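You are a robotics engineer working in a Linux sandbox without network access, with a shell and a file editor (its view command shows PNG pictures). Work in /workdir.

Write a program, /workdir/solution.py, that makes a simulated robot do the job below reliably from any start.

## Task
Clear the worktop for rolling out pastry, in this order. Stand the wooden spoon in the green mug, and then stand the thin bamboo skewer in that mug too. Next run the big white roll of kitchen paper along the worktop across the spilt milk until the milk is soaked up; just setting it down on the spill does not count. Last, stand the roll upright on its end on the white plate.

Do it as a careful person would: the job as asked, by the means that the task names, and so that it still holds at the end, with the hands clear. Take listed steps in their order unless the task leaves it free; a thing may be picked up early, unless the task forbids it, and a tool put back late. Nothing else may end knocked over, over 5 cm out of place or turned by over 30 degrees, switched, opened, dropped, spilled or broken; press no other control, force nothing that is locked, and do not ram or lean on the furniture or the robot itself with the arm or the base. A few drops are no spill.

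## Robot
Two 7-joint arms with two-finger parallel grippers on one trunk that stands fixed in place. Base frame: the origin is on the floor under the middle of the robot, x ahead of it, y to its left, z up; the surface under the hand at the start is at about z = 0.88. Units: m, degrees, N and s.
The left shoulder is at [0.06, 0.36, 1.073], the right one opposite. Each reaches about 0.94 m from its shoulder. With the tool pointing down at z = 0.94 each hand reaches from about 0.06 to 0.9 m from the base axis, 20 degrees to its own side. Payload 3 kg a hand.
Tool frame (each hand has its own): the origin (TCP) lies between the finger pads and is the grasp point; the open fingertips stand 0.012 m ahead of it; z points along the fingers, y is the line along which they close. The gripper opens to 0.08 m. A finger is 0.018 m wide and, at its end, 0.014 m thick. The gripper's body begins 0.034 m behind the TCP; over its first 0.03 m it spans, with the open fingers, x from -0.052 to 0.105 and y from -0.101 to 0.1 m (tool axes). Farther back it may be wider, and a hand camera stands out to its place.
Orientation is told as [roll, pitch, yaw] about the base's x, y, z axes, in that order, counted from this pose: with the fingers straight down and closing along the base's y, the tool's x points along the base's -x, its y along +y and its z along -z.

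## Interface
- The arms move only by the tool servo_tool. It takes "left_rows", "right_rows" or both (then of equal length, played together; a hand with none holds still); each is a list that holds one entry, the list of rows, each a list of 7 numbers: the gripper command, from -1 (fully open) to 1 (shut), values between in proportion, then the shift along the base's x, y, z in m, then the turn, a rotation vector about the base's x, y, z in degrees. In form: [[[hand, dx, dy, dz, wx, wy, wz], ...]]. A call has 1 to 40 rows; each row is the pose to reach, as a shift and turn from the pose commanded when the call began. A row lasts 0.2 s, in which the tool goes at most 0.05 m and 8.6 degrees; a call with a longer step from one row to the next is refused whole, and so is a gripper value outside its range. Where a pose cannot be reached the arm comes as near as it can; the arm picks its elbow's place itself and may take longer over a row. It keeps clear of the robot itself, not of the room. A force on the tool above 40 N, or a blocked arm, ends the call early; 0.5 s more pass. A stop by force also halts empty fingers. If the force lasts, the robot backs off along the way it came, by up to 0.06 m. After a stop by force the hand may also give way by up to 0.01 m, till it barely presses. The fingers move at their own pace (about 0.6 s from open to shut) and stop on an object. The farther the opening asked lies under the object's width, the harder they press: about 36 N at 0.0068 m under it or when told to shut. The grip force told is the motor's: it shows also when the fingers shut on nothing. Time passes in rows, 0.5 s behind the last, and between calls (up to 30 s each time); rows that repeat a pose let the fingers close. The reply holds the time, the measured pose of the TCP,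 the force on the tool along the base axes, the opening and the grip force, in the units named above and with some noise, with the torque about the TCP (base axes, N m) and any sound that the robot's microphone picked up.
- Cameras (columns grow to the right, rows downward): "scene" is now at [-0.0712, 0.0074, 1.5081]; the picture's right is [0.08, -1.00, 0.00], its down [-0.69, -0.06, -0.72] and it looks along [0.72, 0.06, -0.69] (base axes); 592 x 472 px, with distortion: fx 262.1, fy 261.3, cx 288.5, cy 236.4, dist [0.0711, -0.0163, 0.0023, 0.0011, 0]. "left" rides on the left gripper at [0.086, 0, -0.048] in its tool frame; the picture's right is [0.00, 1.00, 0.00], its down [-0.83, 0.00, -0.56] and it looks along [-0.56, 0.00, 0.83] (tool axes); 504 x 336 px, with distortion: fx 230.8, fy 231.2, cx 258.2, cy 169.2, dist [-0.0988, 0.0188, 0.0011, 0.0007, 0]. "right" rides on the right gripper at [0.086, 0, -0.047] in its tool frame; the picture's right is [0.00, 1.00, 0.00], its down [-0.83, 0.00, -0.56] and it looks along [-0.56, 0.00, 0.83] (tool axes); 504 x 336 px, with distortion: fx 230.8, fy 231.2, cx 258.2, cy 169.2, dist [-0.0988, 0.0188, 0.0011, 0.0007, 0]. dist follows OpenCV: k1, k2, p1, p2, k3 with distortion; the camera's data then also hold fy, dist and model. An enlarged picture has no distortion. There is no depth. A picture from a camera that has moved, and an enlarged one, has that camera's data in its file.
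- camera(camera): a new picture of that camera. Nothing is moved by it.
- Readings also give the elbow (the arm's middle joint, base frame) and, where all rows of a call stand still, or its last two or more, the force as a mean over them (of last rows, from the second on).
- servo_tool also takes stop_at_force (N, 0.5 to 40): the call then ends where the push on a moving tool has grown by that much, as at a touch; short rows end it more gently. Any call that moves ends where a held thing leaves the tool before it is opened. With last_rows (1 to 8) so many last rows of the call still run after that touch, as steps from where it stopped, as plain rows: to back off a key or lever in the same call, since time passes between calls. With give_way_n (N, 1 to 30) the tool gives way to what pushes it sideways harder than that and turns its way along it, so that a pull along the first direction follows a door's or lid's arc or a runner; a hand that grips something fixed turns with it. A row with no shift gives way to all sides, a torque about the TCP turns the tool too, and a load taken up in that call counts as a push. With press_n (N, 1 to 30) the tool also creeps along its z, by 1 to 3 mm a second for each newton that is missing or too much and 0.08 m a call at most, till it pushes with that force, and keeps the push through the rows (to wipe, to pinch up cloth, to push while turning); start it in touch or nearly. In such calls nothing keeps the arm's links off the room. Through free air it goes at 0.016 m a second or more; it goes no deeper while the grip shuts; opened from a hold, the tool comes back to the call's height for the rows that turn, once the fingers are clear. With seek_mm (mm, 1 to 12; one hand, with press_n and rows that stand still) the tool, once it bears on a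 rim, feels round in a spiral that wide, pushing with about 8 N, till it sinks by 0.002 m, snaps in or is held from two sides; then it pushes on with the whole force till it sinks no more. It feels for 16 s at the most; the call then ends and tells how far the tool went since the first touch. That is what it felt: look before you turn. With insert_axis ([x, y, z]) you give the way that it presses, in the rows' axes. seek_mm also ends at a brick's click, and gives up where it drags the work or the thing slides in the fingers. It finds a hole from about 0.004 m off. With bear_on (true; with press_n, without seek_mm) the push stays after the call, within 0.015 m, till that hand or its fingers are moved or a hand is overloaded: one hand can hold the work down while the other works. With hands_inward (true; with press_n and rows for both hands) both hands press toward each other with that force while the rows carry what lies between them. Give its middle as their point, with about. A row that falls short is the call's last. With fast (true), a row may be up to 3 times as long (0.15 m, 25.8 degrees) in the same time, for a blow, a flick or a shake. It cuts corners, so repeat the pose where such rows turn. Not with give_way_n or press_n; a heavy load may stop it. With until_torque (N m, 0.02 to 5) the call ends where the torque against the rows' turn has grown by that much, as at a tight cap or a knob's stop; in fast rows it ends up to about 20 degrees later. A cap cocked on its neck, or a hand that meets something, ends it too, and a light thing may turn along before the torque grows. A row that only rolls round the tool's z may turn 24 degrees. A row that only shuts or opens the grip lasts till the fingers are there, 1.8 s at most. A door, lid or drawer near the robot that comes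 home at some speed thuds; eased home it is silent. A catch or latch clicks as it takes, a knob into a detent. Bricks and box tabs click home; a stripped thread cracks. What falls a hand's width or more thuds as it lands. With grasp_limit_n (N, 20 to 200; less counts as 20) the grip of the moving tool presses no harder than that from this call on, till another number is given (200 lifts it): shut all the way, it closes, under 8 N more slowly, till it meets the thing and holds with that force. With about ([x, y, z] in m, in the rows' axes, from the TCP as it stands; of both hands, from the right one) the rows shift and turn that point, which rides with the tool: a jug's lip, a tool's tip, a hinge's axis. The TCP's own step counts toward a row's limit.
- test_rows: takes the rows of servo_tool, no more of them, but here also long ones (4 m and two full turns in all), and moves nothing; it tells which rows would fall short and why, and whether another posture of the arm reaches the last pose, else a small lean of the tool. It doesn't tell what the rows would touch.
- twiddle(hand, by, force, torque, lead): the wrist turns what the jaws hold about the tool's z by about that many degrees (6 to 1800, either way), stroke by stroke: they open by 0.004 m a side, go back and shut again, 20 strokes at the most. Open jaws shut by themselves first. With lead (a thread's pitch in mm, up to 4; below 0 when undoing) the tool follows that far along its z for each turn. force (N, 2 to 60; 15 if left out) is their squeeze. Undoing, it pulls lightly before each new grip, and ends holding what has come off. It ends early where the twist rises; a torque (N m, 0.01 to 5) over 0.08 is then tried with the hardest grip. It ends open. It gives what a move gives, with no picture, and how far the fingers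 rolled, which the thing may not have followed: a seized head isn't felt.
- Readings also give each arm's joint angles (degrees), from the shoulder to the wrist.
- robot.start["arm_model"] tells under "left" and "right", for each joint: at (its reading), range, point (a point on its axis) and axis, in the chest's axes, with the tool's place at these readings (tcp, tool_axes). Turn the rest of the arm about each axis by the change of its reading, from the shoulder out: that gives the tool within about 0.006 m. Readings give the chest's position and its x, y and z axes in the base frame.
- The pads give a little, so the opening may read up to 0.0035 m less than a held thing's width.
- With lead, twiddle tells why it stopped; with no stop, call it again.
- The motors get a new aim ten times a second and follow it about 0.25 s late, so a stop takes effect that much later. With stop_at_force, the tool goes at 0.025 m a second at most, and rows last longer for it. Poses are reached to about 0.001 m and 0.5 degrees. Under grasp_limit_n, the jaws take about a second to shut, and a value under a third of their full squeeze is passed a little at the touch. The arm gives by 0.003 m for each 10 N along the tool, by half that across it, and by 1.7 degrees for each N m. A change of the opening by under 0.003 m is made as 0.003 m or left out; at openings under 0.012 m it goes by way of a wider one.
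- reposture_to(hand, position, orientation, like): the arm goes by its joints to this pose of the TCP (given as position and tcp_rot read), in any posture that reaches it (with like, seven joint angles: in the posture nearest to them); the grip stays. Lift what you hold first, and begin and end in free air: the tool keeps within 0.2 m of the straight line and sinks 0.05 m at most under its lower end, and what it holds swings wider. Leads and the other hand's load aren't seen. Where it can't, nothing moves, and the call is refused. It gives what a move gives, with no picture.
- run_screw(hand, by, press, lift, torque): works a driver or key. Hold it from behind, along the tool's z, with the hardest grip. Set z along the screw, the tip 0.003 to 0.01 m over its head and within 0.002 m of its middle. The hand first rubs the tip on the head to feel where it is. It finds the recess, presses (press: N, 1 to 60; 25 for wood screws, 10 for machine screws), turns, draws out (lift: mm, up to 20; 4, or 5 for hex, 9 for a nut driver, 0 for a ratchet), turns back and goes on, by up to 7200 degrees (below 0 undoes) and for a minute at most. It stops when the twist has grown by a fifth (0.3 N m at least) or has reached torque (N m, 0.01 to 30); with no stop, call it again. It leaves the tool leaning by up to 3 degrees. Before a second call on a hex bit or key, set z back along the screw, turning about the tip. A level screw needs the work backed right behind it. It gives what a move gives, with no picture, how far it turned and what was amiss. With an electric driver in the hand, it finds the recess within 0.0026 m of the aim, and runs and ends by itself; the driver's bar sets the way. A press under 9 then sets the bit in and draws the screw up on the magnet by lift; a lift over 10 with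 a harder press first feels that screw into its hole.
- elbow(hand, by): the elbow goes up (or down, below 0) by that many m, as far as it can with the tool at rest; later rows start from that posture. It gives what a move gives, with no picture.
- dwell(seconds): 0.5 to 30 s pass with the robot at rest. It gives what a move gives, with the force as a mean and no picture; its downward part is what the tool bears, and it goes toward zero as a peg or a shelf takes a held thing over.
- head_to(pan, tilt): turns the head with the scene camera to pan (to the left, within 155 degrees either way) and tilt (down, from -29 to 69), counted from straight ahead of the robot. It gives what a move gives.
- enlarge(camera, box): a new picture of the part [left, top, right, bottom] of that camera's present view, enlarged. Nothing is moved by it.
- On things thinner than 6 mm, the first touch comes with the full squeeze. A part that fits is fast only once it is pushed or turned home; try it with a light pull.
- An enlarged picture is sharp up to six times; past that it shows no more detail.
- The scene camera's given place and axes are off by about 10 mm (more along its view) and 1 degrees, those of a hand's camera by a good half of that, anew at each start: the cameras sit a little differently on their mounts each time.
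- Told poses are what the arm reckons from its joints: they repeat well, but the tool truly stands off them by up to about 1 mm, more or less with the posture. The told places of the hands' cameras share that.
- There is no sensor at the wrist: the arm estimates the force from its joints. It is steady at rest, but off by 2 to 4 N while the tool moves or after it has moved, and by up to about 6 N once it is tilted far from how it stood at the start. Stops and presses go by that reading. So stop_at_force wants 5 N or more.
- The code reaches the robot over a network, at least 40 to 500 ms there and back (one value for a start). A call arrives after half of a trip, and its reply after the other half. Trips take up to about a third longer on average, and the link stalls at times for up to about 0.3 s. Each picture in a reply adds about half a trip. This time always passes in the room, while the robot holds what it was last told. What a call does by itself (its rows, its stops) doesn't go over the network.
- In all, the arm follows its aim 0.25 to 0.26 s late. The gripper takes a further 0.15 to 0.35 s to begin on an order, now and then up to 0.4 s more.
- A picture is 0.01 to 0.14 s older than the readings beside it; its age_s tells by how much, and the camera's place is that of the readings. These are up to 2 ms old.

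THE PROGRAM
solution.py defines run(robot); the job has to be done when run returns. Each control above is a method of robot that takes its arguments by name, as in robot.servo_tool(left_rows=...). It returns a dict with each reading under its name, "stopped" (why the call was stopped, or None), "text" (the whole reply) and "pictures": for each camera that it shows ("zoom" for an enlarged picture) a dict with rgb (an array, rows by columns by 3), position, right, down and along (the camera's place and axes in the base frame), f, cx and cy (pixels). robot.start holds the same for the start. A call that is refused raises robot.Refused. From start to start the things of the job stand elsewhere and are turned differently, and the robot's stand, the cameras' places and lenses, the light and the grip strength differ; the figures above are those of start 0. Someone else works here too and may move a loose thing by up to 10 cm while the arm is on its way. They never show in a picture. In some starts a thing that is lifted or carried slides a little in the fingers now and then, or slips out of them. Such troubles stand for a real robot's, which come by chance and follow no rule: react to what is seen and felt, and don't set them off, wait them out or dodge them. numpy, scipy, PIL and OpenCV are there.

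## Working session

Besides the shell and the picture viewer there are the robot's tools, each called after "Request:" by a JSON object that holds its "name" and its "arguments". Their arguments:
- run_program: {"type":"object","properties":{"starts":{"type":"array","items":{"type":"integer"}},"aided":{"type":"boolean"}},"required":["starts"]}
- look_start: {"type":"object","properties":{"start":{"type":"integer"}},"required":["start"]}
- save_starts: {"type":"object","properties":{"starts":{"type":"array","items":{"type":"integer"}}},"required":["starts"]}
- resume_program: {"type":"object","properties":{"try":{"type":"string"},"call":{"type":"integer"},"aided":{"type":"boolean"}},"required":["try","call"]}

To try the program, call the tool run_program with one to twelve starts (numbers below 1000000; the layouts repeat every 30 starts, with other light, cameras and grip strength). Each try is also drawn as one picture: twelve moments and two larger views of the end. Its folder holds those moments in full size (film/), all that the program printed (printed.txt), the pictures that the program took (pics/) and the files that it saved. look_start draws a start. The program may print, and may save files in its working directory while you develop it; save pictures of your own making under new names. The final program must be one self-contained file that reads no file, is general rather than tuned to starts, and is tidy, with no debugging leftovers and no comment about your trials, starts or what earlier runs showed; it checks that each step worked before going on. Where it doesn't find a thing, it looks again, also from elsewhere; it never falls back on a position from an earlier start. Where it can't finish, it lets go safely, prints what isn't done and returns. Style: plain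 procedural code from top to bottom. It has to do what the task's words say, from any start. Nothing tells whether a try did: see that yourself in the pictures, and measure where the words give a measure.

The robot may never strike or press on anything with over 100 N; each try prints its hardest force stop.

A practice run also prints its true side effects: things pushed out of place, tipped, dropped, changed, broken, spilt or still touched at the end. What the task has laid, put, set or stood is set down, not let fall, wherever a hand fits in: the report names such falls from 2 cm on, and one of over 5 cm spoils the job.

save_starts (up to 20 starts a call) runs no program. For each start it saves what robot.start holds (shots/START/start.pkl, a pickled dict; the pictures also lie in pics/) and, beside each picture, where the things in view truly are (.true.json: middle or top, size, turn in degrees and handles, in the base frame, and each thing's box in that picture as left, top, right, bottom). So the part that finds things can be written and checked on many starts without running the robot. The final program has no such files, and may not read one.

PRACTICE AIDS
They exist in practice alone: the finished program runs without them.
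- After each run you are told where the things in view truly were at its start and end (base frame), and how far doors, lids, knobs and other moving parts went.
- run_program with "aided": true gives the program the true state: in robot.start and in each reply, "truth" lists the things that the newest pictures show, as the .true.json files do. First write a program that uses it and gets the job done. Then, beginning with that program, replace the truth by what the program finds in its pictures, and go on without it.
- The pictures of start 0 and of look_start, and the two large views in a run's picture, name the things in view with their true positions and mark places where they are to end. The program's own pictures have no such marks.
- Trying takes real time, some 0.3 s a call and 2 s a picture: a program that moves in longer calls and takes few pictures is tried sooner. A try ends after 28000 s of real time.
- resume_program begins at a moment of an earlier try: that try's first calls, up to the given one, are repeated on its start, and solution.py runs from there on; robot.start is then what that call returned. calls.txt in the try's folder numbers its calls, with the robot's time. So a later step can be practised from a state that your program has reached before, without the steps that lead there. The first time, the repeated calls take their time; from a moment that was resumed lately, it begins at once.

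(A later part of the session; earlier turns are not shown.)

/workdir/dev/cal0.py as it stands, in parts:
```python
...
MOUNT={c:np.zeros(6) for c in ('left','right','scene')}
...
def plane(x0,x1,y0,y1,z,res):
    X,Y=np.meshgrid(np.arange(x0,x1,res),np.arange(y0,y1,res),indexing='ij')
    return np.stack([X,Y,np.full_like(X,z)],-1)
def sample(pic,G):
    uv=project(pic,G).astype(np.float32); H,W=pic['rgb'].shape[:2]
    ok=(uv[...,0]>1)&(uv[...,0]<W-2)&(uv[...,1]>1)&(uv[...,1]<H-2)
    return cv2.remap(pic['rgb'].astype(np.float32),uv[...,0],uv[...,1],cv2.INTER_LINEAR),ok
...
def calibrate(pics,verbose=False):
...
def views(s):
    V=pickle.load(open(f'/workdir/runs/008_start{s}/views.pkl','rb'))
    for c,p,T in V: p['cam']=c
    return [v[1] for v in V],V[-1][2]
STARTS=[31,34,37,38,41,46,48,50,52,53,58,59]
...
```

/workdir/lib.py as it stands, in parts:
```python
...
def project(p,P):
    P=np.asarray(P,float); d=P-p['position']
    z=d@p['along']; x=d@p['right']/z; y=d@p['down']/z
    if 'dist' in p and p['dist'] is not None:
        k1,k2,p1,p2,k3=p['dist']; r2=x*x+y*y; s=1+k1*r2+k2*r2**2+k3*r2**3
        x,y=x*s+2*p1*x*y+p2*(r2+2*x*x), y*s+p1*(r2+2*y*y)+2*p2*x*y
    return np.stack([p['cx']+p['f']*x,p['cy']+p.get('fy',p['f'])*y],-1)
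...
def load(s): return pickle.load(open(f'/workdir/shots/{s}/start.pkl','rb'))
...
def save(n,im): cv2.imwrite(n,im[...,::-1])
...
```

View /tmp/m.png

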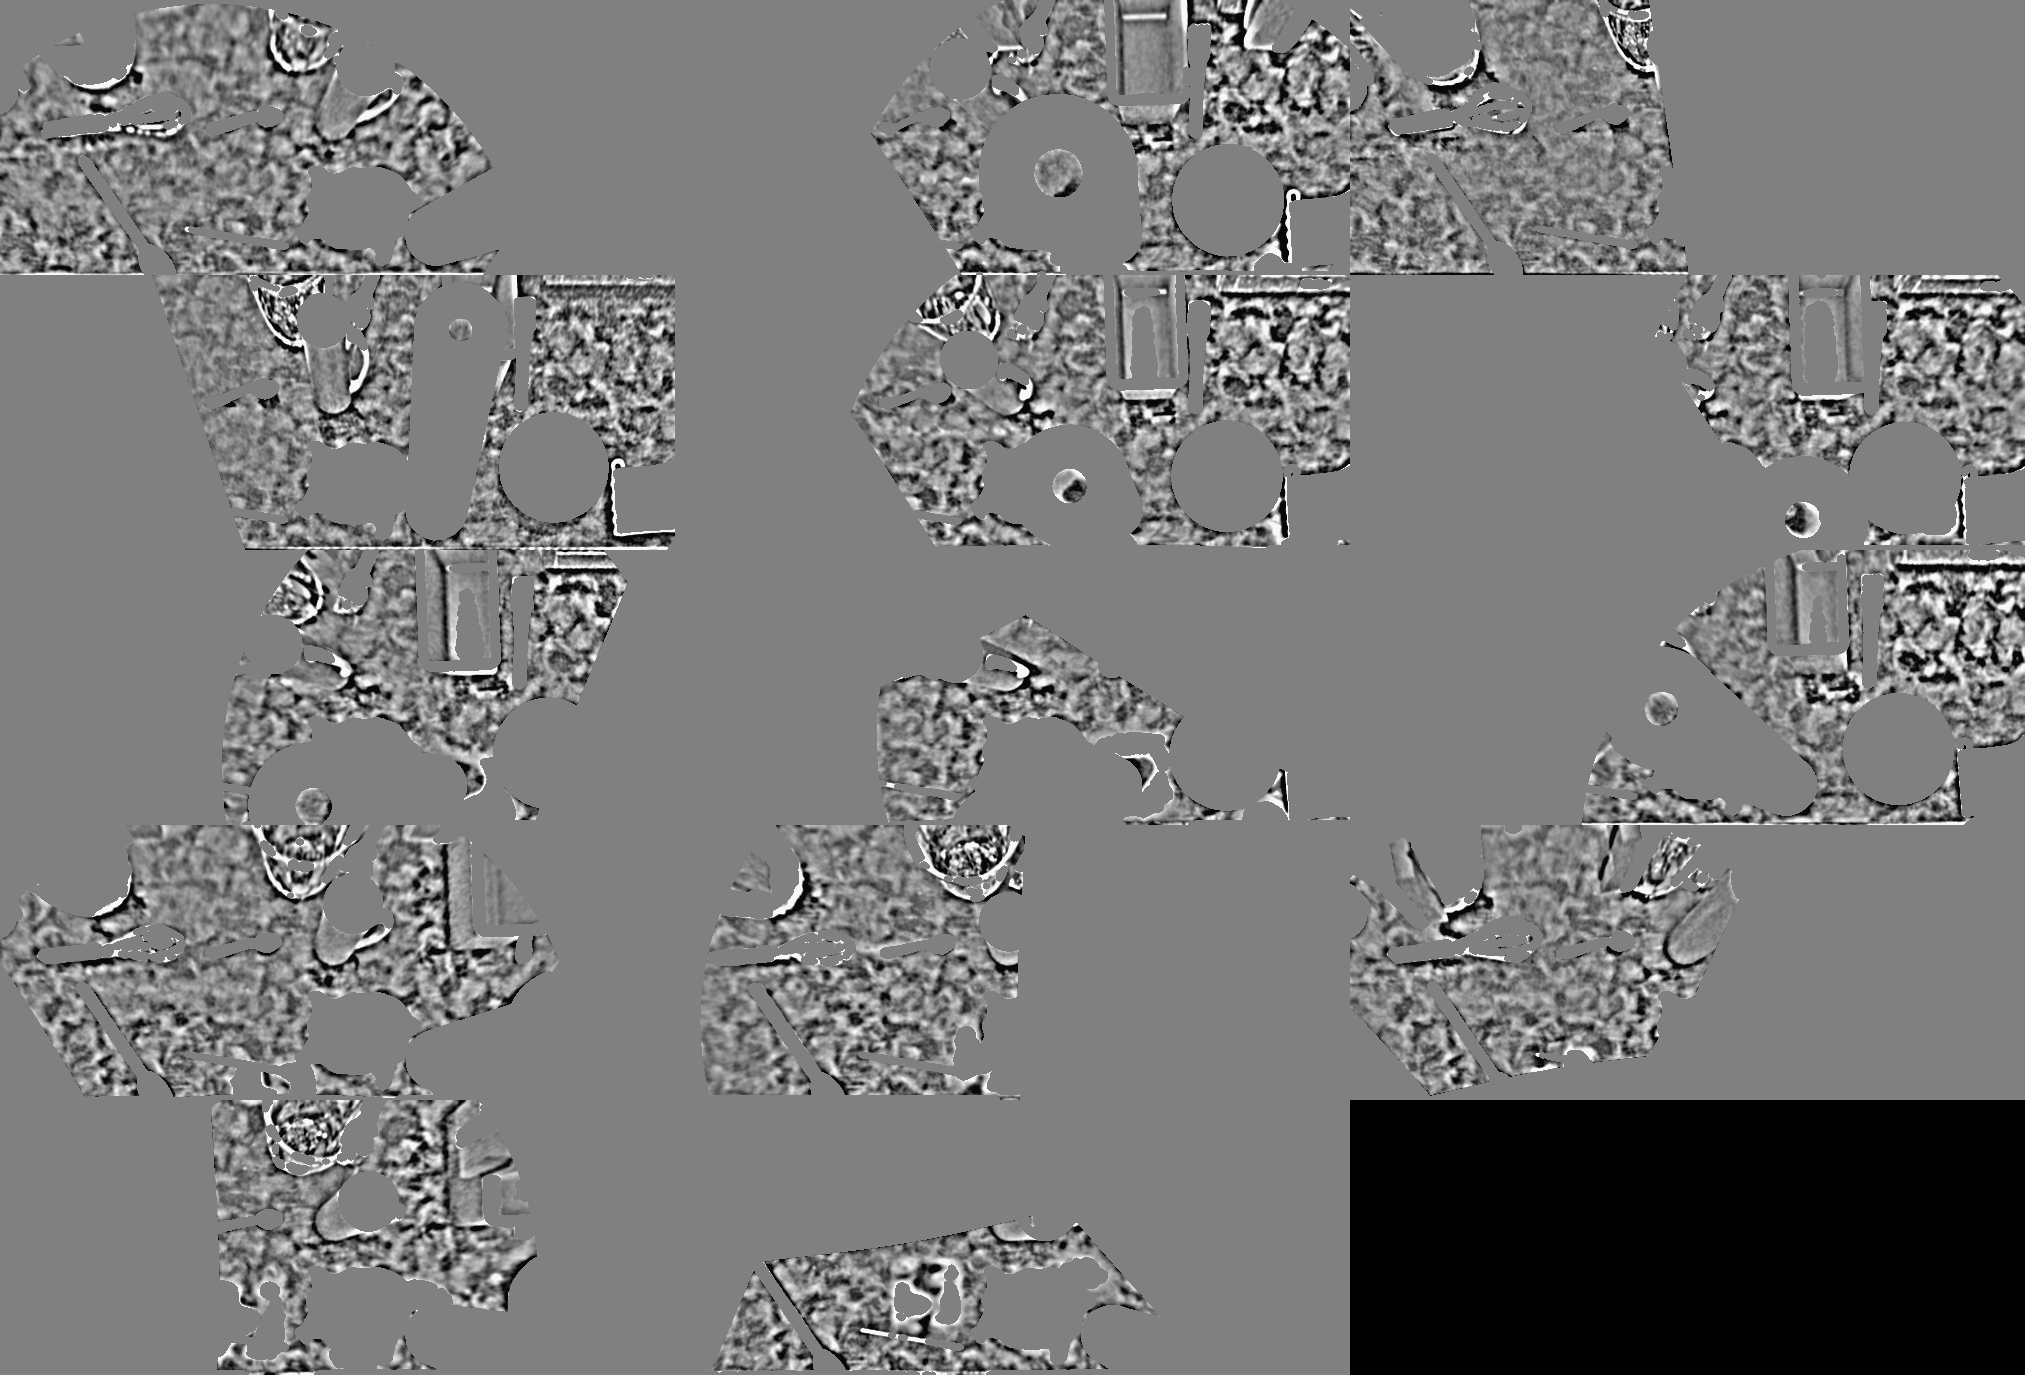

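```bash
cd /workdir; cat > dev/col.py <<'E'
import sys; sys.path.insert(0,'/workdir/dev'); sys.path.insert(0,'/workdir')
from cal0 import *
import cal0,os
CAL={}
for s in STARTS:
    P,T=views(s)
    for c in MOUNT: MOUNT[c]=np.zeros(6)
    calibrate([P[i] for i in (0,1,3,4,5,6,7,8,9,10,11,12,13,14)]); CAL[s]={c:MOUNT[c].copy() for c in MOUNT}
    def at(p,pts):
        im,ok=sample(p,np.array(pts)[None]); 
        return np.median(im[ok],0).round().astype(int) if ok.any() else None
    def line(t,a,b,z): 
        c=np.array(t['centre']); d=np.array([np.cos(np.radians(t['yaw'])),np.sin(np.radians(t['yaw'])),0]); return [np.r_[(c+d*u)[:2],z] for u in np.linspace(a,b,20)]
    for i in (0,3,4,5,10,14):
        p=P[i]; G=plane(.62,.95,-.5,.7,.88,.004); im,ok=sample(p,G); g=im.mean(2); m=ok&(g<np.median(g[ok])*1.3)
        pl=T['side plate']['centre']; rl=T['kitchen roll']['centre']
        print(s,i,'top',im[m].mean(0).round(1),'spoon',at(p,line(T['wooden spoon'],-.14,.14,.89)),'sk',at(p,line(T['bamboo skewer'],-.09,.09,.882)),
          'plate',at(p,[[pl[0]+u,pl[1],.889] for u in np.linspace(-.05,.05,9)]),'roll',at(p,[[rl[0]+.04*np.cos(u),rl[1]+.04*np.sin(u),1.11] for u in range(7)]),'cab',at(p,[[.42,u,.88] for u in np.linspace(0,.6,30)]),'p99',np.percentile(p['rgb'].mean(2),99).round())
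pickle.dump(CAL,open('dev/cal.pkl','wb'))
E
python3 dev/col.py
```

```text
31 0 top [21.9 21.6 16.6] spoon [131  95  60] sk [93 76 55] plate None roll None cab [91 81 65] p99 163.0
31 3 top [18. 17. 14.] spoon [92 65 39] sk [80 64 43] plate None roll None cab [57 50 38] p99 132.0
31 4 top [12.3 12.5  9.3] spoon None sk [72 58 40] plate [118 111 101] roll [130 124 113] cab [45 40 31] p99 126.0
31 5 top [25.2 25.  20.1] spoon None sk [132 111  82] plate [208 203 188] roll [222 216 200] cab None p99 219.0
31 10 top [24.7 23.9 18.6] spoon [162 119  72] sk [117  97  69] plate None roll None cab None p99 184.0
31 14 top [25.3 24.5 18.9] spoon [137 101  63] sk [91 75 54] plate None roll None cab [99 88 71] p99 142.0
34 0 top [23.5 22.7 17.1] spoon [141 101  63] sk [107  90  67] plate None roll None cab None p99 155.0
34 3 top [31.2 29.9 25.3] spoon [135  99  61] sk [114  99  75] plate None roll None cab [85 74 57] p99 214.0
34 4 top [26.  26.6 21. ] spoon [126  92  59] sk [97 81 64] plate [189 178 160] roll [189 183 171] cab [80 72 54] p99 184.0
34 5 top [25.2 24.4 18.9] spoon [122  90  57] sk [86 70 48] plate [189 177 156] roll [189 180 160] cab None p99 193.0
34 10 top [24.9 23.9 18. ] spoon [145 104  62] sk [108  91  70] plate None roll None cab None p99 169.0
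34 14 top [23.8 21.6 17.2] spoon [128  92  57] sk [115  94  67] plate None roll None cab [96 82 64] p99 134.0
37 0 top [26.  23.9 20. ] spoon [145 105  69] sk [98 78 58] plate [131 122 109] roll [212 200 185] cab [112  99  84] p99 176.0
37 3 top [32.3 28.6 24.4] spoon [149 102  65] sk [135 106  79] plate None roll None cab [92 78 60] p99 217.0
37 4 top [26.6 23.3 19.7] spoon [151 103  63] sk [123  97  70] plate [194 175 160] roll [211 192 174] cab [87 73 56] p99 184.0
37 5 top [22.6 23.5 21.3] spoon [127  98  67] sk [87 74 52] plate [174 180 177] roll [178 183 180] cab None p99 193.0
37 10 top [26.9 24.8 20.5] spoon [157 114  74] sk [113  90  65] plate None roll None cab None p99 183.0
37 14 top [27.4 24.8 20.6] spoon [136  97  60] sk [108  87  62] plate None roll None cab [109  96  79] p99 151.0
38 0 top [29.4 29.1 23.7] spoon [142 109  71] sk [98 80 55] plate [208 196 179] roll [224 216 201] cab [91 80 65] p99 194.0
38 3 top [43.3 43.1 38.1] spoon [184 142  92] sk [162 138  96] plate None roll None cab [111 102  82] p99 253.0
38 4 top [34.7 36.  30.4] spoon [180 141  97] sk [156 133  98] plate [234 229 210] roll [245 242 226] cab [105  97  76] p99 233.0
38 5 top [26.1 25.8 20.7] spoon [143 106  69] sk [106  88  64] plate [202 193 179] roll [201 193 179] cab None p99 199.0
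38 10 top [25.4 24.7 19.8] spoon [152 112  71] sk [90 73 50] plate None roll None cab None p99 175.0
38 14 top [26.9 25.6 20.7] spoon [145 106  65] sk [103  84  61] plate None roll None cab [104  92  74] p99 141.0
41 0 top [26.  26.3 21.5] spoon [146 107  69] sk [123 102  75] plate None roll None cab None p99 186.0
41 3 top [32.3 30.7 27.2] spoon [131  95  60] sk [141 118  91] plate None roll None cab [89 81 64] p99 229.0
41 4 top [24.7 25.  20.6] spoon [130  94  59] sk [132 112  87] plate [201 193 180] roll [210 202 188] cab [82 73 58] p99 195.0
41 5 top [23.1 22.7 18.9] spoon [127  95  61] sk [92 80 60] plate [172 168 160] roll [174 169 158] cab None p99 182.0
41 10 top [27.2 27.2 22.4] spoon [156 116  75] sk [117  99  74] plate None roll None cab None p99 190.0
41 14 top [27.1 27.1 22. ] spoon [140 104  67] sk [121 103  77] plate None roll None cab [106  95  79] p99 155.0
46 0 top [20.3 18.4 13.4] spoon [125  89  58] sk [97 79 58] plate [124 112  98] roll None cab None p99 142.0
46 3 top [31.6 30.7 26. ] spoon [141 109  72] sk [115  98  72] plate None roll None cab [86 77 61] p99 212.0
46 4 top [25.2 25.9 20.6] spoon [133 102  70] sk [107  90  68] plate [197 190 174] roll [207 203 186] cab [86 77 59] p99 191.0
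46 5 top [22.7 21.4 15.5] spoon [138 101  65] sk [86 70 51] plate [183 168 148] roll [191 178 161] cab None p99 183.0
46 10 top [21.1 19.2 14.1] spoon [129  91  57] sk [104  85  63] plate None roll None cab None p99 145.0
46 14 top [26.6 23.3 18.3] spoon [140  97  58] sk [115  93  68] plate None roll None cab [104  87  68] p99 140.0
48 0 top [25.7 24.9 19. ] spoon [141 104  64] sk [83 66 43] plate None roll None cab None p99 184.0
48 3 top [38.3 33.9 27.1] spoon [161 114  72] sk [127 100  69] plate None roll None cab [103  87  65] p99 232.0
48 4 top [31.7 29.3 22.4] spoon [159 116  78] sk [146 117  83] plate [219 197 172] roll [236 215 190] cab [97 82 61] p99 207.0
48 5 top [21.8 21.8 16.7] spoon [124  94  60] sk None plate [174 166 148] roll [185 179 163] cab None p99 185.0
48 10 top [27.  26.1 20. ] spoon [141 105  66] sk [97 77 49] plate None roll None cab None p99 184.0
48 14 top [26.9 25.  19.9] spoon [126  91  55] sk [86 68 45] plate None roll None cab [101  89  68] p99 142.0
50 0 top [22.8 22.7 17.9] spoon [144 107  69] sk [108  91  69] plate None roll None cab None p99 167.0
50 3 top [34.  33.1 30.3] spoon [149 113  78] sk [137 114  85] plate None roll None cab [96 87 72] p99 223.0
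50 4 top [24.9 25.7 22.1] spoon [151 115  79] sk [129 109  83] plate [193 186 177] roll [208 204 201] cab [89 80 66] p99 194.0
50 5 top [24.1 22.3 16.2] spoon [148 107  69] sk [131 105  73] plate [202 184 164] roll [199 184 167] cab None p99 191.0
50 10 top [26.  25.8 20.6] spoon [143 107  69] sk [127 106  77] plate None roll [210 204 189] cab None p99 200.0
50 14 top [23.4 21.9 17.9] spoon [118  87  54] sk [98 81 59] plate None roll None cab [95 83 67] p99 134.0
52 0 top [31.2 29.4 23.2] spoon [159 116  76] sk [97 79 56] plate [216 198 177] roll [221 206 187] cab [103  89  71] p99 206.0
52 3 top [34.8 33.7 28.9] spoon [154 116  76] sk [129 109  82] plate None roll None cab [98 88 70] p99 227.0
52 4 top [27.  27.6 22.4] spoon [150 113  72] sk [121 104  78] plate [196 190 174] roll [199 195 178] cab [94 88 76] p99 194.0
52 5 top [29.2 27.6 22.7] spoon [155 113  73] sk [91 73 51] plate [210 198 181] roll [213 202 187] cab None p99 212.0
52 10 top [26.6 24.7 19. ] spoon [147 106  67] sk [89 71 48] plate None roll None cab None p99 176.0
52 14 top [28.3 25.5 20.2] spoon [150 106  64] sk [108  88  63] plate None roll None cab [111  96  75] p99 150.0
53 0 top [26.1 26.  20.1] spoon [146 107  65] sk [112  93  69] plate None roll [203 196 180] cab [115  99  79] p99 175.0
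53 3 top [45.3 42.6 35.7] spoon [176 131  81] sk [163 137  98] plate None roll None cab [113  99  75] p99 226.0
53 4 top [34.2 33.9 26.6] spoon None sk [142 117  85] plate [234 219 194] roll [239 228 206] cab [105  92  70] p99 220.0
53 5 top [35.4 32.3 24.9] spoon None sk [138 115  86] plate [250 229 199] roll [252 237 211] cab None p99 240.0
53 10 top [33.3 32.3 25.7] spoon [188 140  87] sk [149 125  92] plate None roll [245 237 217] cab None p99 211.0
53 14 top [25.4 26.  19.5] spoon [148 111  69] sk [120 101  74] plate None roll None cab [110  95  75] p99 144.0
58 0 top [31.8 29.7 23.5] spoon [179 133  84] sk [143 120  88] plate [233 219 196] roll None cab None p99 224.0
58 3 top [34.7 32.2 27.7] spoon [146 107  68] sk [130 106  79] plate None roll None cab [94 83 66] p99 225.0
58 4 top [28.  27.8 22.6] spoon [146 106  68] sk [111  94  71] plate [203 189 174] roll [216 204 190] cab [94 84 65] p99 199.0
58 5 top [31.8 30.2 23. ] spoon [153 111  65] sk [112  93  67] plate [203 187 165] roll [206 188 165] cab None p99 195.0
58 10 top [31.1 29.2 23.1] spoon [187 141  89] sk [150 123  90] plate [231 216 194] roll None cab None p99 213.0
58 14 top [41.6 40.4 32.2] spoon [188 137  85] sk [179 147 106] plate None roll None cab [152 130 104] p99 204.0
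59 0 top [19.7 19.6 15.4] spoon [113  85  53] sk [84 69 48] plate None roll None cab [100  91  75] p99 139.0
59 3 top [34.1 32.5 28.5] spoon [145 105  68] sk [132 110  79] plate None roll None cab [94 83 66] p99 204.0
59 4 top [25.7 25.7 20.9] spoon [122  89  59] sk [124 104  79] plate [189 180 166] roll [207 199 185] cab [69 63 55] p99 185.0
59 5 top [24.4 23.2 18.2] spoon None sk [99 82 60] plate [195 183 168] roll [219 208 192] cab None p99 213.0
59 10 top [21.7 21.1 16.8] spoon [133 100  62] sk [100  85  63] plate None roll None cab None p99 163.0
59 14 top [25.  25.1 19.7] spoon [130  97  61] sk [99 84 62] plate None roll None cab [98 88 71] p99 138.0
```

```bash
cd /workdir; cat > src/a_head.py <<'E'
"""Clear the worktop: spoon and skewer into the mug, mop up the milk with the roll, stand the roll on the plate."""
import cv2
import numpy as np
from scipy.spatial.transform import Rotation

# Sizes of the things (m).
TOP = 0.88                  # height of the worktop
MUG_RADIUS, MUG_INNER, MUG_RIM, MUG_FLOOR = 0.039, 0.035, TOP + 0.095, TOP + 0.004
ROLL_RADIUS, ROLL_CORE, ROLL_HEIGHT = 0.056, 0.021, 0.23
PLATE_RADIUS, PLATE_RIM, PLATE_WELL = 0.099, TOP + 0.02, TOP + 0.009
LENGTH = {"spoon": 0.299, "skewer": 0.2}
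WORK_AREA = (0.40, 1.10, -0.60, 0.85)

UP = np.array([0.0, 0.0, 1.0])
HANDS = ("left", "right")
CAMERAS = ("left", "right", "scene")

# What the program has learnt in this run: readings, camera errors, where things were last seen.
S = {}


# ---------------------------------------------------------------- geometry

def unit(v):
    return np.asarray(v, float) / max(np.linalg.norm(v), 1e-9)


def heading(degrees):
    return np.array([np.cos(np.radians(degrees)), np.sin(np.radians(degrees)), 0.0])


def azimuth(v):
    return float(np.degrees(np.arctan2(v[1], v[0])))


def wrap(degrees):
    return (degrees + 180) % 360 - 180


def at(p, z):
    return np.array([p[0], p[1], z])


def apart(a, b):
    """Level distance between points (or arrays of points)."""
    return np.linalg.norm(np.asarray(a)[..., :2] - np.asarray(b)[..., :2], axis=-1)


def turn(axis, degrees):
    return Rotation.from_rotvec(unit(axis) * np.radians(degrees)).as_matrix()


E
cat > src/b_vision.py <<'E'
# ---------------------------------------------------------------- pictures

def eye(pic, mount=None):
    """Place and axes of a picture's camera, corrected for the error of its mount."""
    mount = S["mount"][pic["camera"]] if mount is None else mount
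    axes = np.array([pic["right"], pic["down"], pic["along"]])
    return pic["position"] + mount[:3] @ axes, Rotation.from_rotvec(mount[3:]).as_matrix() @ axes


def project(pic, points):
    origin, axes = eye(pic)
    d = (np.asarray(points, float) - origin) @ axes.T
    depth = np.maximum(d[..., 2], 1e-3)
    x, y = d[..., 0] / depth, d[..., 1] / depth
    r2 = x * x + y * y
    if pic.get("dist") is not None:
        k1, k2, p1, p2, k3 = pic["dist"]
        s = 1 + r2 * (k1 + r2 * (k2 + r2 * k3))
        x, y = x * s + 2 * p1 * x * y + p2 * (r2 + 2 * x * x), y * s + p1 * (r2 + 2 * y * y) + 2 * p2 * x * y
    uv = np.stack([pic["cx"] + pic["f"] * x, pic["cy"] + pic.get("fy", pic["f"]) * y], -1)
    return np.where(r2[..., None] > 3.2, -99.0, uv)


def sample(pic, grid):
    """White-balanced colours that a picture shows at a grid of points, and which of the points are in view."""
    uv = project(pic, grid).astype(np.float32)
    height, width = pic["rgb"].shape[:2]
    seen = (uv[..., 0] > 1) & (uv[..., 0] < width - 2) & (uv[..., 1] > 1) & (uv[..., 1] < height - 2)
    colours = cv2.remap(pic["rgb"].astype(np.float32), uv[..., 0], uv[..., 1], cv2.INTER_LINEAR,
                        borderMode=cv2.BORDER_REPLICATE)
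    return colours / S["tint"][pic["camera"]], seen


def level_grid(area, z, step):
    x, y = np.meshgrid(np.arange(area[0], area[1], step), np.arange(area[2], area[3], step), indexing="ij")
    return np.stack([x, y, np.full_like(x, z)], -1)


def around(p, reach):
    return p[0] - reach, p[0] + reach, p[1] - reach, p[1] + reach


def blur(image, sigma):
    return cv2.GaussianBlur(image.astype(np.float32), (0, 0), sigma)


def disc(radius):
    return cv2.getStructuringElement(cv2.MORPH_ELLIPSE, (2 * radius + 1, 2 * radius + 1))


def grow(mask, radius):
    return cv2.dilate(mask.astype(np.uint8), disc(radius)) > 0


def opened(image, radius):
    return cv2.morphologyEx(image.astype(np.float32), cv2.MORPH_OPEN, disc(radius))


def darkness(pic):
    """Grey level of the bare worktop in a picture."""
    if "dark" not in pic:
        colours, seen = sample(pic, level_grid((0.6, 0.95, -0.5, 0.7), TOP, 0.008))
        pic["dark"] = float(np.percentile(colours.mean(2)[seen], 35)) if seen.sum() > 300 else 25.0
    return float(np.clip(pic["dark"], 10, 45))


def is_wood(colours):
    r, g, b = np.moveaxis(colours, -1, 0)
    return (r > 1.5 * b + 4) & (r > 45) & (r - g > 0.55 * (g - b)) & (r - g < 1.9 * (g - b))


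def is_green(colours):
    r, g, b = np.moveaxis(colours, -1, 0)
    return (g > 1.5 * r + 3) & (g > 1.3 * b + 3)


# ---------------------------------------------------------------- calibration

def balance_white(pics):
    """Take each camera's colour cast from the white things in the middle of the worktop."""
    grid = level_grid((0.58, 0.85, -0.45, 0.3), TOP, 0.004)
    for camera in CAMERAS:
        white = [np.zeros((0, 3))]
        for pic in pics:
            if pic["camera"] == camera:
                colours, seen = sample(pic, grid)
                grey = colours.mean(2)
                white.append(colours[seen & (grey > 4 * darkness(pic)) & (colours.max(2) < 245)
                                     & (np.ptp(colours, axis=2) < 0.3 * grey)])
        white = np.vstack(white)
        if len(white) > 100:
            S["tint"][camera] = np.median(white / white.mean(1, keepdims=True), 0).astype(np.float32)


def marbling(pic, grid):
    """The pattern of the bare worktop as a picture shows it, and where it shows it."""
    colours, seen = sample(pic, grid)
    grey = blur(colours.mean(2), 0.8)
    origin = eye(pic)[0]
    seen &= ((grid - origin) ** 2).sum(2) / (origin[2] - TOP) / pic["f"] < 0.006
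    bare = seen & ~grow(seen & (grey > 1.9 * darkness(pic) + 9), 3)
    level = np.log(grey + 8)
    detail = level - blur(level * bare, 5) / np.maximum(blur(bare, 5), 1e-3)
    return (np.clip(detail, -0.2, 0.2) * bare).astype(np.float32), bare


def peak_offset(before, peak, after):
    return 0.5 * (before - after) / np.minimum(before - 2 * peak + after, -1e-9)


def match_marbling(pics, span):
    """Pairs of sight lines, in their cameras' axes, that meet at the same patch of the worktop."""
    step, half = 0.002, 20
    grid = level_grid((0.5, 1.05, -0.55, 0.8), TOP, step)
    pattern, bare = zip(*[marbling(pic, grid) for pic in pics])
    cover = [cv2.blur(b.astype(np.float32), (2 * half, 2 * half)) > 0.75 for b in bare]
    wide = half + span
    patches = [(r, c) for r in range(wide, grid.shape[0] - wide, half) for c in range(wide, grid.shape[1] - wide, half)]
    pairs = []
    for i, j in zip(*np.tril_indices(len(pics), -1)):
        here, there = [], []
        for r, c in patches:
            if not (cover[i][r, c] and cover[j][r, c]) or pics[i]["camera"] == pics[j]["camera"] == "scene":
                continue
            fit = cv2.matchTemplate(pattern[j][r - wide:r + wide, c - wide:c + wide],
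                                    pattern[i][r - half:r + half, c - half:c + half], cv2.TM_CCOEFF_NORMED)
            u, v = np.unravel_index(fit.argmax(), fit.shape)
            if fit[u, v] > 0.5 and 0 < u < 2 * span and 0 < v < 2 * span:
                shift = [u - span + peak_offset(*fit[u - 1:u + 2, v]), v - span + peak_offset(*fit[u, v - 1:v + 2]), 0]
                here.append(grid[r, c])
                there.append(grid[r, c] + step * np.array(shift))
        if here:
            pairs.append([(pics[k], (np.array(p) - eye(pics[k])[0]) @ eye(pics[k])[1].T) for k, p in ((i, here), (j, there))])
    return pairs


def mismatch(pairs, mounts):
    """By how much the matched sight lines miss each other on the worktop, with these mount errors."""
    misses = []
    for pair in pairs:
        hits = []
        for pic, lines in pair:
            origin, axes = eye(pic, mounts.reshape(3, 6)[CAMERAS.index(pic["camera"])])
            rays = lines @ axes
            hits.append(origin[:2] + rays[:, :2] * (TOP - origin[2]) / rays[:, 2:])
        misses.append(hits[0] - hits[1])
    return np.vstack(misses)


def calibrate(pics):
    """Find how the cameras sit on their mounts, so that all pictures agree about the worktop's pattern."""
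    spread = np.concatenate([np.repeat([0.006, 0.011], 3) * (1.8 if c == "scene" else 1) for c in CAMERAS])
    for span, slack in ((14, 0.003), (5, 0.0012)):
        pairs = match_marbling(pics, span)
        if not pairs:
            return False
        mounts = np.concatenate([S["mount"][c] for c in CAMERAS])
        for scale in (4 * slack, 2 * slack, slack, slack):
            miss = mismatch(pairs, mounts)
            weight = np.repeat(1 / (1 + (miss ** 2).sum(1) / scale ** 2), 2) / 0.002 ** 2
            slope = np.stack([(mismatch(pairs, mounts + 1e-5 * k) - miss).ravel() / 1e-5 for k in np.eye(18)], 1)
            mounts = mounts - np.linalg.solve(slope.T @ (slope * weight[:, None]) + np.diag(spread ** -2),
                                              slope.T @ (weight * miss.ravel()) + mounts / spread ** 2)
        S["mount"] = dict(zip(CAMERAS, mounts.reshape(3, 6)))
    return (np.linalg.norm(mismatch(pairs, mounts), axis=1) < 0.002).sum() > 150


# ---------------------------------------------------------------- round things

def ring_votes(colours, seen, radius, step):
    """For each cell, the share of a circle round it along which the picture turns darker outward."""
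    level = blur(np.log(colours.mean(2) + 10), 1)
    slopes = np.array(np.gradient(level)) * ~grow(~seen, 2)
    slopes /= np.maximum(np.hypot(*slopes), 0.06)
    n = int(radius / step) + 3
    offsets = np.mgrid[-n:n + 1, -n:n + 1].astype(np.float32)
    distance = np.maximum(np.hypot(*offsets), 1e-6)
    ring = np.exp(-(distance - radius / step) ** 2 / 2)
    return -sum(cv2.filter2D(slopes[k], -1, (ring * offsets[k] / distance / ring.sum()).astype(np.float32),
                             borderType=cv2.BORDER_CONSTANT) for k in (0, 1))


def fit_circle(pic, centre, radius, sign):
    """Centre of the level circle whose edge lies near this one (sign 1: bright inside), and the share of it that shows."""
    spokes = np.array([heading(a) for a in range(0, 360, 5)])
    steps = np.arange(-0.008, 0.0081, 0.0005)
    for _ in range(2):
        colours, seen = sample(pic, centre + spokes[:, None] * (radius + steps)[None, :, None])
        grey = cv2.GaussianBlur(colours.mean(2), (9, 1), 1.6)
        fall = sign * (grey[:, :-6] - grey[:, 6:])
        best = fall.argmax(1)
        rows = np.arange(len(spokes))
        contrast = fall[rows, best] / (grey[rows, best] + grey[rows, best + 6] + 10)
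        clear = (seen.all(1) & (contrast > 0.15) & (best > 0) & (best < fall.shape[1] - 1)) * 1.0
        offset = steps[best + 3]
        model = np.c_[spokes[:, :2], np.ones(len(spokes))]
        fit = np.zeros(3)
        for slack in (0.005, 0.003, 0.002, 0.001, 0.001):
            weight = clear / (1 + ((offset - model @ fit) / slack) ** 2) ** 2
            fit = np.linalg.solve(model.T @ (model * weight[:, None]) + np.diag([0.05, 0.05, 3]), model.T @ (weight * offset))
        centre = centre + at(fit, 0)
    return centre, float((clear * (np.abs(offset - model @ fit) < 0.0015)).mean()) * (abs(fit[2]) < 0.003)


def see_round(pic, thing, z, area):
    """Where one picture shows the mug's rim, the roll's top or the plate's rim at height z, and how surely."""
    step = 0.002
    grid = level_grid(area, z, step)
    colours, seen = sample(pic, grid)
    bright = (seen & (colours.mean(2) > 2.5 * darkness(pic)) & (np.ptp(colours, axis=2) < 0.35 * colours.mean(2))) * 1.0
    if thing == "mug":
        radius, sign = MUG_RADIUS, 1
        votes = ring_votes(colours, seen, radius, step) * np.clip(blur(is_green(colours) & seen, 15) / 0.015, 0, 1)
    elif thing == "roll":
        radius, sign = ROLL_CORE, -1
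        votes = -ring_votes(colours, seen, radius, step) * np.clip(blur(bright, 18) / 0.6, 0, 1)
    else:
        radius, sign = PLATE_RADIUS, 1
        votes = ring_votes(colours, seen, radius, step) * np.clip(blur(bright, 25) / 0.7, 0, 1)
    best = np.unravel_index(votes.argmax(), votes.shape)
    if votes[best] < 0.3:
        return grid[best], 0.0
    return fit_circle(pic, grid[best], radius, sign)


def find_round(pics, thing, z, area=WORK_AREA):
    """The centre on which the pictures agree best, or None."""
    places, weights = [], []
    for pic in pics:
        centre, share = see_round(pic, thing, z, area)
        if share > 0.45:
            sight = eye(pic)[0] - centre
            places.append(centre)
            weights.append(share ** 3 * (sight[2] / (sight @ sight)) ** 0.7)
    if not places:
        return None
    places, weights = np.array(places), np.array(weights)
    agree = apart(places[:, None], places[None]) < 0.008
    chosen = agree[(agree @ weights).argmax()]
    return np.average(places[chosen], axis=0, weights=weights[chosen])


E
cat > dev/vt.py <<'E'
import sys,time,pickle; sys.path.insert(0,'/workdir')
from lib import save,grid as mosaic,load,truth,loadpic
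for f in ('a_head','b_vision','c_sticks'):
    try: exec(open(f'/workdir/src/{f}.py').read())
    except FileNotFoundError: pass
np.set_printoptions(precision=1,suppress=True,linewidth=200)
STARTS=[31,34,37,38,41,46,48,50,52,53,58,59]
def reset():
    S['mount']={c:np.zeros(6) for c in CAMERAS}; S['tint']={c:np.ones(3,np.float32) for c in CAMERAS}
def views(s,cal=True):
    V=pickle.load(open(f'/workdir/runs/008_start{s}/views.pkl','rb'))
    for c,p,T in V: p['camera']=c
    reset(); P=[v[1] for v in V]
    if cal:
        S['mount']=pickle.load(open('/workdir/dev/cal.pkl','rb'))[s]; balance_white(P)
    return P,V[-1][2]
def tpos(T,k):
    if k=='mug': t=T['mug']; return at(np.array(t['centre'])-.0185*heading(t['yaw']),MUG_RIM)
    if k=='roll': return at(T['kitchen roll']['centre'],TOP+ROLL_HEIGHT)
    if k=='plate': return at(T['side plate']['centre'],PLATE_RIM)
E
cat > dev/t1.py <<'E'
exec(open('/workdir/dev/vt.py').read())
for s in STARTS:
    P,T=views(s); print(s,*[S['tint'][c]*100 for c in CAMERAS])
    for k in ('mug','roll','plate'):
        g=tpos(T,k); o=[]; t=time.time()
        for i,p in enumerate(P):
            c,q=see_round(p,k,g[2],WORK_AREA)
            if q>.3:
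                e=(c-g)[:2]*1e3; o.append('%d:%.0f,%.0f(%d)'%(i,*e,q*10) if np.hypot(*e)<20 else '%d:BAD(%d)'%(i,q*10))
        print('  ',k,(find_round(P,k,g[2])-g)[:2]*1e3,' '.join(o))
print(time.time()-t)
E
python3 dev/t1.py
```

```text
31 [105.  101.6  93.4] [104.4 101.6  94. ] [107.1 101.4  91.5]
   mug [1.2 0.9] 0:1,1(7) 1:1,2(10) 2:5,2(4) 4:2,1(9) 5:1,1(10) 6:1,1(3) 7:1,1(8) 8:0,0(4) 9:1,2(7) 10:2,1(10) 11:1,0(6) 13:1,0(10) 14:1,-0(3)
   roll [0.4 0.6] 1:-0,1(10) 2:1,2(8) 4:-0,1(10) 5:1,1(10) 6:1,1(9) 7:0,-0(10) 8:1,-1(10) 9:-0,0(10) 13:BAD(3)
   plate [1.  1.7] 1:1,2(10) 2:2,2(9) 4:1,1(10) 5:1,2(10) 6:1,1(8) 7:1,2(5) 8:1,1(5) 9:1,2(10) 13:2,3(4)
34 [107.4 101.1  91.6] [107.1 101.6  91.3] [106.7 101.4  91.8]
   mug [0.1 0.7] 0:-0,1(7) 2:2,2(5) 4:0,0(9) 5:-0,1(9) 6:0,0(10) 7:-0,1(9) 9:1,1(4) 10:0,1(10) 13:0,2(7)
   roll [-0.4  0.5] 1:-0,1(10) 2:1,1(9) 3:BAD(3) 4:-1,-0(10) 5:-0,1(10) 6:0,0(10) 7:-1,1(10) 8:-1,-0(10) 9:-1,1(10) 11:BAD(3) 14:BAD(4)
   plate [-0.4  0.4] 1:-1,0(10) 2:1,1(9) 4:-1,-0(9) 5:-1,0(10) 6:-0,-0(6) 9:-0,0(10) 13:0,6(4)
37 [106.7 100.5  92.6] [ 98.8 101.6  99.6] [109.7  99.5  90.9]
   mug [ 1.1 -0.1] 0:2,-0(5) 3:-0,-0(9) 4:0,-0(9) 5:4,3(3) 10:1,-0(8) 11:1,0(9) 12:3,-1(7)
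   roll [-0.8 -0.4] 0:BAD(3) 1:-1,-1(10) 2:-0,0(9) 3:BAD(4) 4:-1,-0(10) 5:-1,-0(10) 6:-1,0(10) 7:-1,-1(10) 8:-0,-1(10) 9:-1,-1(10) 11:BAD(3)
   plate [-0.4 -0.2] 1:-1,-0(10) 2:0,-0(9) 4:-1,-0(10) 5:-0,-0(10) 6:-1,-0(6) 7:-0,1(5) 9:-0,-0(10) 13:-0,-0(3)
38 [106.  101.2  92.4] [105.2 101.   93.8] [104.2 101.7  94. ]
   mug [-0.3 -0.8] 1:-1,-1(10) 2:0,1(4) 4:-0,-0(8) 5:-0,-1(10) 6:1,-0(5) 9:-1,1(3) 10:-0,-1(9) 11:-1,-0(4) 13:-0,-1(10)
   roll [ 0.2 -0.8] 0:BAD(3) 1:-0,-1(10) 2:0,-1(7) 3:BAD(3) 4:-0,-1(10) 5:-0,-1(10) 6:1,-0(10) 7:0,-1(10) 8:0,-1(10) 9:0,-1(10) 11:BAD(4)
   plate [ 0.1 -1.3] 1:-0,-1(10) 2:1,-1(9) 4:0,-2(10) 5:-0,-2(10) 6:0,-2(9) 7:0,-1(6) 9:0,-1(10)
41 [102.8 101.1  96.4] [103.7 100.9  95.4] [105.1 100.9  94. ]
   mug [-0.3 -1.1] 0:-0,-1(10) 1:-0,-0(6) 2:1,-0(6) 4:-0,-1(9) 5:-1,-1(10) 6:-0,-1(10) 8:-1,-1(7) 9:-1,-0(4) 10:-0,-1(10) 13:-0,-2(10)
   roll [-0.7 -0.1] 1:-1,0(10) 2:0,1(8) 3:BAD(3) 4:-1,0(10) 5:-1,0(10) 6:-0,0(10) 7:-1,-0(10) 8:-1,-1(10) 9:-1,-0(10) 11:BAD(4) 13:BAD(3) 14:BAD(4)
   plate [ 0.1 -0.1] 1:0,-0(8) 2:0,-0(9) 4:0,-0(10) 5:0,-0(8) 6:0,-0(9) 8:-0,0(6) 9:0,-0(10) 13:-0,0(3)
46 [110.2 100.5  88.9] [109. 101.  90.] [105.3 101.8  92.9]
   mug [-0.1  0.1] 0:-1,-0(10) 4:-0,0(9) 5:-0,1(10) 6:0,0(6) 7:0,0(8) 9:0,1(5) 10:-0,0(10) 11:-0,0(3) 13:0,-0(10)
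   roll [-0.5  0.5] 0:BAD(3) 1:-0,1(10) 2:1,0(3) 3:BAD(3) 4:-1,0(10) 5:-1,1(10) 6:0,0(10) 7:-1,0(10) 8:-0,0(10) 9:-1,0(10) 10:BAD(3) 11:BAD(3) 14:BAD(4)
   plate [-0.5  0.4] 1:-0,0(10) 2:-0,1(5) 4:-1,0(9) 5:-0,0(10) 6:-1,-0(6) 7:-1,1(5) 9:-1,1(10) 13:1,-1(3)
48 [105.7 101.8  92.7] [105.4 102.1  92.6] [111.2 100.7  88.1]
   mug [-0.1  0.7] 0:-2,0(5) 1:-1,1(4) 2:2,1(5) 4:-1,1(9) 5:-0,1(8) 6:0,1(9) 7:0,1(9) 9:1,1(4) 10:-1,0(5) 13:-0,0(8)
   roll [-0.7  0.8] 1:-1,1(10) 2:-1,1(9) 3:BAD(3) 4:-2,1(10) 5:-1,1(10) 6:-0,1(10) 7:-1,1(10) 8:-1,1(10) 9:-1,0(10) 10:BAD(3) 11:BAD(4) 13:BAD(3) 14:BAD(3)
   plate [-0.1  0.7] 1:-0,1(10) 2:1,1(9) 4:-1,1(10) 5:-0,1(10) 6:-0,0(7) 9:-0,1(10)
50 [105.3 101.3  92.8] [109.2 100.7  90.1] [103.9 100.   96. ]
   mug [-0.2 -1.5] 0:-0,-2(10) 1:-0,-1(9) 4:0,-1(9) 5:-0,-1(9) 9:-0,-2(7) 10:-0,-2(10) 11:-0,-1(10) 12:-1,-3(7) 13:-0,-2(10)
   roll [-0.2 -0.8] 1:-0,-1(10) 2:1,-1(3) 3:BAD(3) 4:-1,-1(10) 5:-0,-1(10) 6:0,-1(10) 7:-0,-0(10) 8:-1,-1(10) 9:-0,-1(9) 11:BAD(4)
   plate [-0.6 -1.4] 1:-1,-1(10) 2:0,-1(8) 4:-0,-2(10) 5:-1,-2(8) 6:-1,-2(8) 7:-1,-1(5) 8:-1,-1(6) 9:-1,-1(10)
52 [108.8 100.8  89.9] [106. 101.  93.] [105.7 101.6  92.6]
   mug [-1.8  0.8] 0:-2,1(8) 2:-0,2(5) 4:-2,1(10) 5:-2,1(10) 6:-2,1(10) 7:-1,1(10) 8:-2,1(7) 9:-2,1(4) 10:-2,1(10) 13:-2,-0(10)
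   roll [-0.7 -0.6] 1:-1,-0(10) 2:-0,-0(7) 4:-2,-1(10) 5:-1,-0(10) 6:-0,0(10) 7:-1,-1(10) 8:-0,-1(10) 9:-2,-1(10) 11:BAD(3) 14:BAD(3)
   plate [-0.7  0.4] 1:-0,1(7) 2:0,1(9) 4:-1,0(10) 5:-1,0(8) 6:-1,-0(6) 8:-0,0(6) 9:-1,0(10)
53 [106.9 102.2  90.6] [108.6 101.2  90. ] [108.3 101.3  90.3]
   mug [-0.2 -0.9] 0:0,-1(10) 1:-0,-1(10) 4:-0,-1(10) 5:-0,-1(10) 8:-1,-1(8) 10:-0,-1(10) 11:0,-1(6) 13:-0,-1(10) 14:0,-1(6)
   roll [-0.7 -0.6] 1:-1,0(10) 2:1,0(5) 3:BAD(3) 4:-2,-0(10) 5:-1,-0(10) 6:-0,-0(10) 7:-1,-1(10) 8:-1,-1(10) 9:-1,-1(10) 13:BAD(3)
   plate [-0.4  0.3] 1:-1,1(10) 2:1,1(8) 4:-1,0(10) 5:-0,0(10) 6:-1,0(9) 7:-0,1(5) 8:-1,0(5) 9:-1,0(10)
58 [105.9 100.7  93.6] [108.5 101.   90.2] [105.8 100.4  93.4]
   mug [1.4 0.4] 0:2,0(10) 1:2,1(9) 2:3,1(6) 4:2,0(9) 5:1,0(10) 6:2,0(4) 7:1,1(9) 8:1,0(5) 9:1,1(8) 10:1,0(10) 11:1,0(4) 13:1,0(10)
   roll [-0.4  0.8] 0:BAD(3) 1:-1,1(10) 2:-0,1(8) 4:-1,1(10) 5:-0,1(10) 6:1,2(10) 7:-0,1(10) 8:-0,-0(10) 9:-1,1(10) 11:BAD(4) 14:BAD(4)
   plate [0.6 1.2] 1:1,1(6) 2:1,0(4) 4:0,1(5) 5:1,1(7) 6:1,1(7) 7:1,2(5) 9:1,1(9) 13:0,-0(6)
59 [103.8 101.3  95.1] [106.8 100.7  92.6] [106.5 100.5  93. ]
   mug [-0.7  1.7] 0:-2,2(5) 1:-1,2(10) 2:-0,3(3) 4:-1,2(9) 5:-1,2(10) 6:-1,2(4) 7:-1,1(9) 8:-1,2(7) 9:-1,1(6) 10:-1,2(10) 11:-1,2(4) 13:-1,1(10) 14:0,1(4)
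   roll [-0.6  0.4] 0:BAD(3) 1:-0,0(10) 2:1,1(9) 3:BAD(3) 4:-0,0(10) 5:-1,1(10) 6:-0,0(10) 7:-1,0(10) 8:-0,1(10) 9:-1,-0(10) 14:BAD(3)
   plate [-0.  -0.4] 1:0,-1(10) 2:1,0(9) 4:0,-1(10) 5:-0,-0(10) 6:-0,-1(7) 7:-0,-0(6) 8:-0,-0(6) 9:-0,-0(10)
2.380014181137085
```

```bash
cd /workdir; cat > dev/t2.py <<'E'
exec(open('/workdir/dev/vt.py').read())
ims=[]
for s,i in ((31,0),(31,10),(31,3),(59,0),(59,10),(59,3),(38,0),(38,14),(38,3)):
    P,T=views(s); p=P[i]
    G=level_grid((.42,.95,0,.8),TOP+.002,.001); c,seen=sample(p,G)
    w=blur(c[...,0]-c[...,2],1.0); r=w-opened(w,5)
    g=blur(c.mean(2),.7); rg=g-opened(g,5)
    im=np.stack([np.clip(r*8,0,255),is_wood(c)*120,np.clip(rg*2,0,255)],-1)*seen[...,None]
    ims.append(cv2.resize(im.astype(np.uint8)[::-1,::-1],None,fx=.75,fy=.75,interpolation=cv2.INTER_AREA))
save('/tmp/m.png',mosaic(ims,3))
E
python3 dev/t2.py
```

```text
(no output)
```

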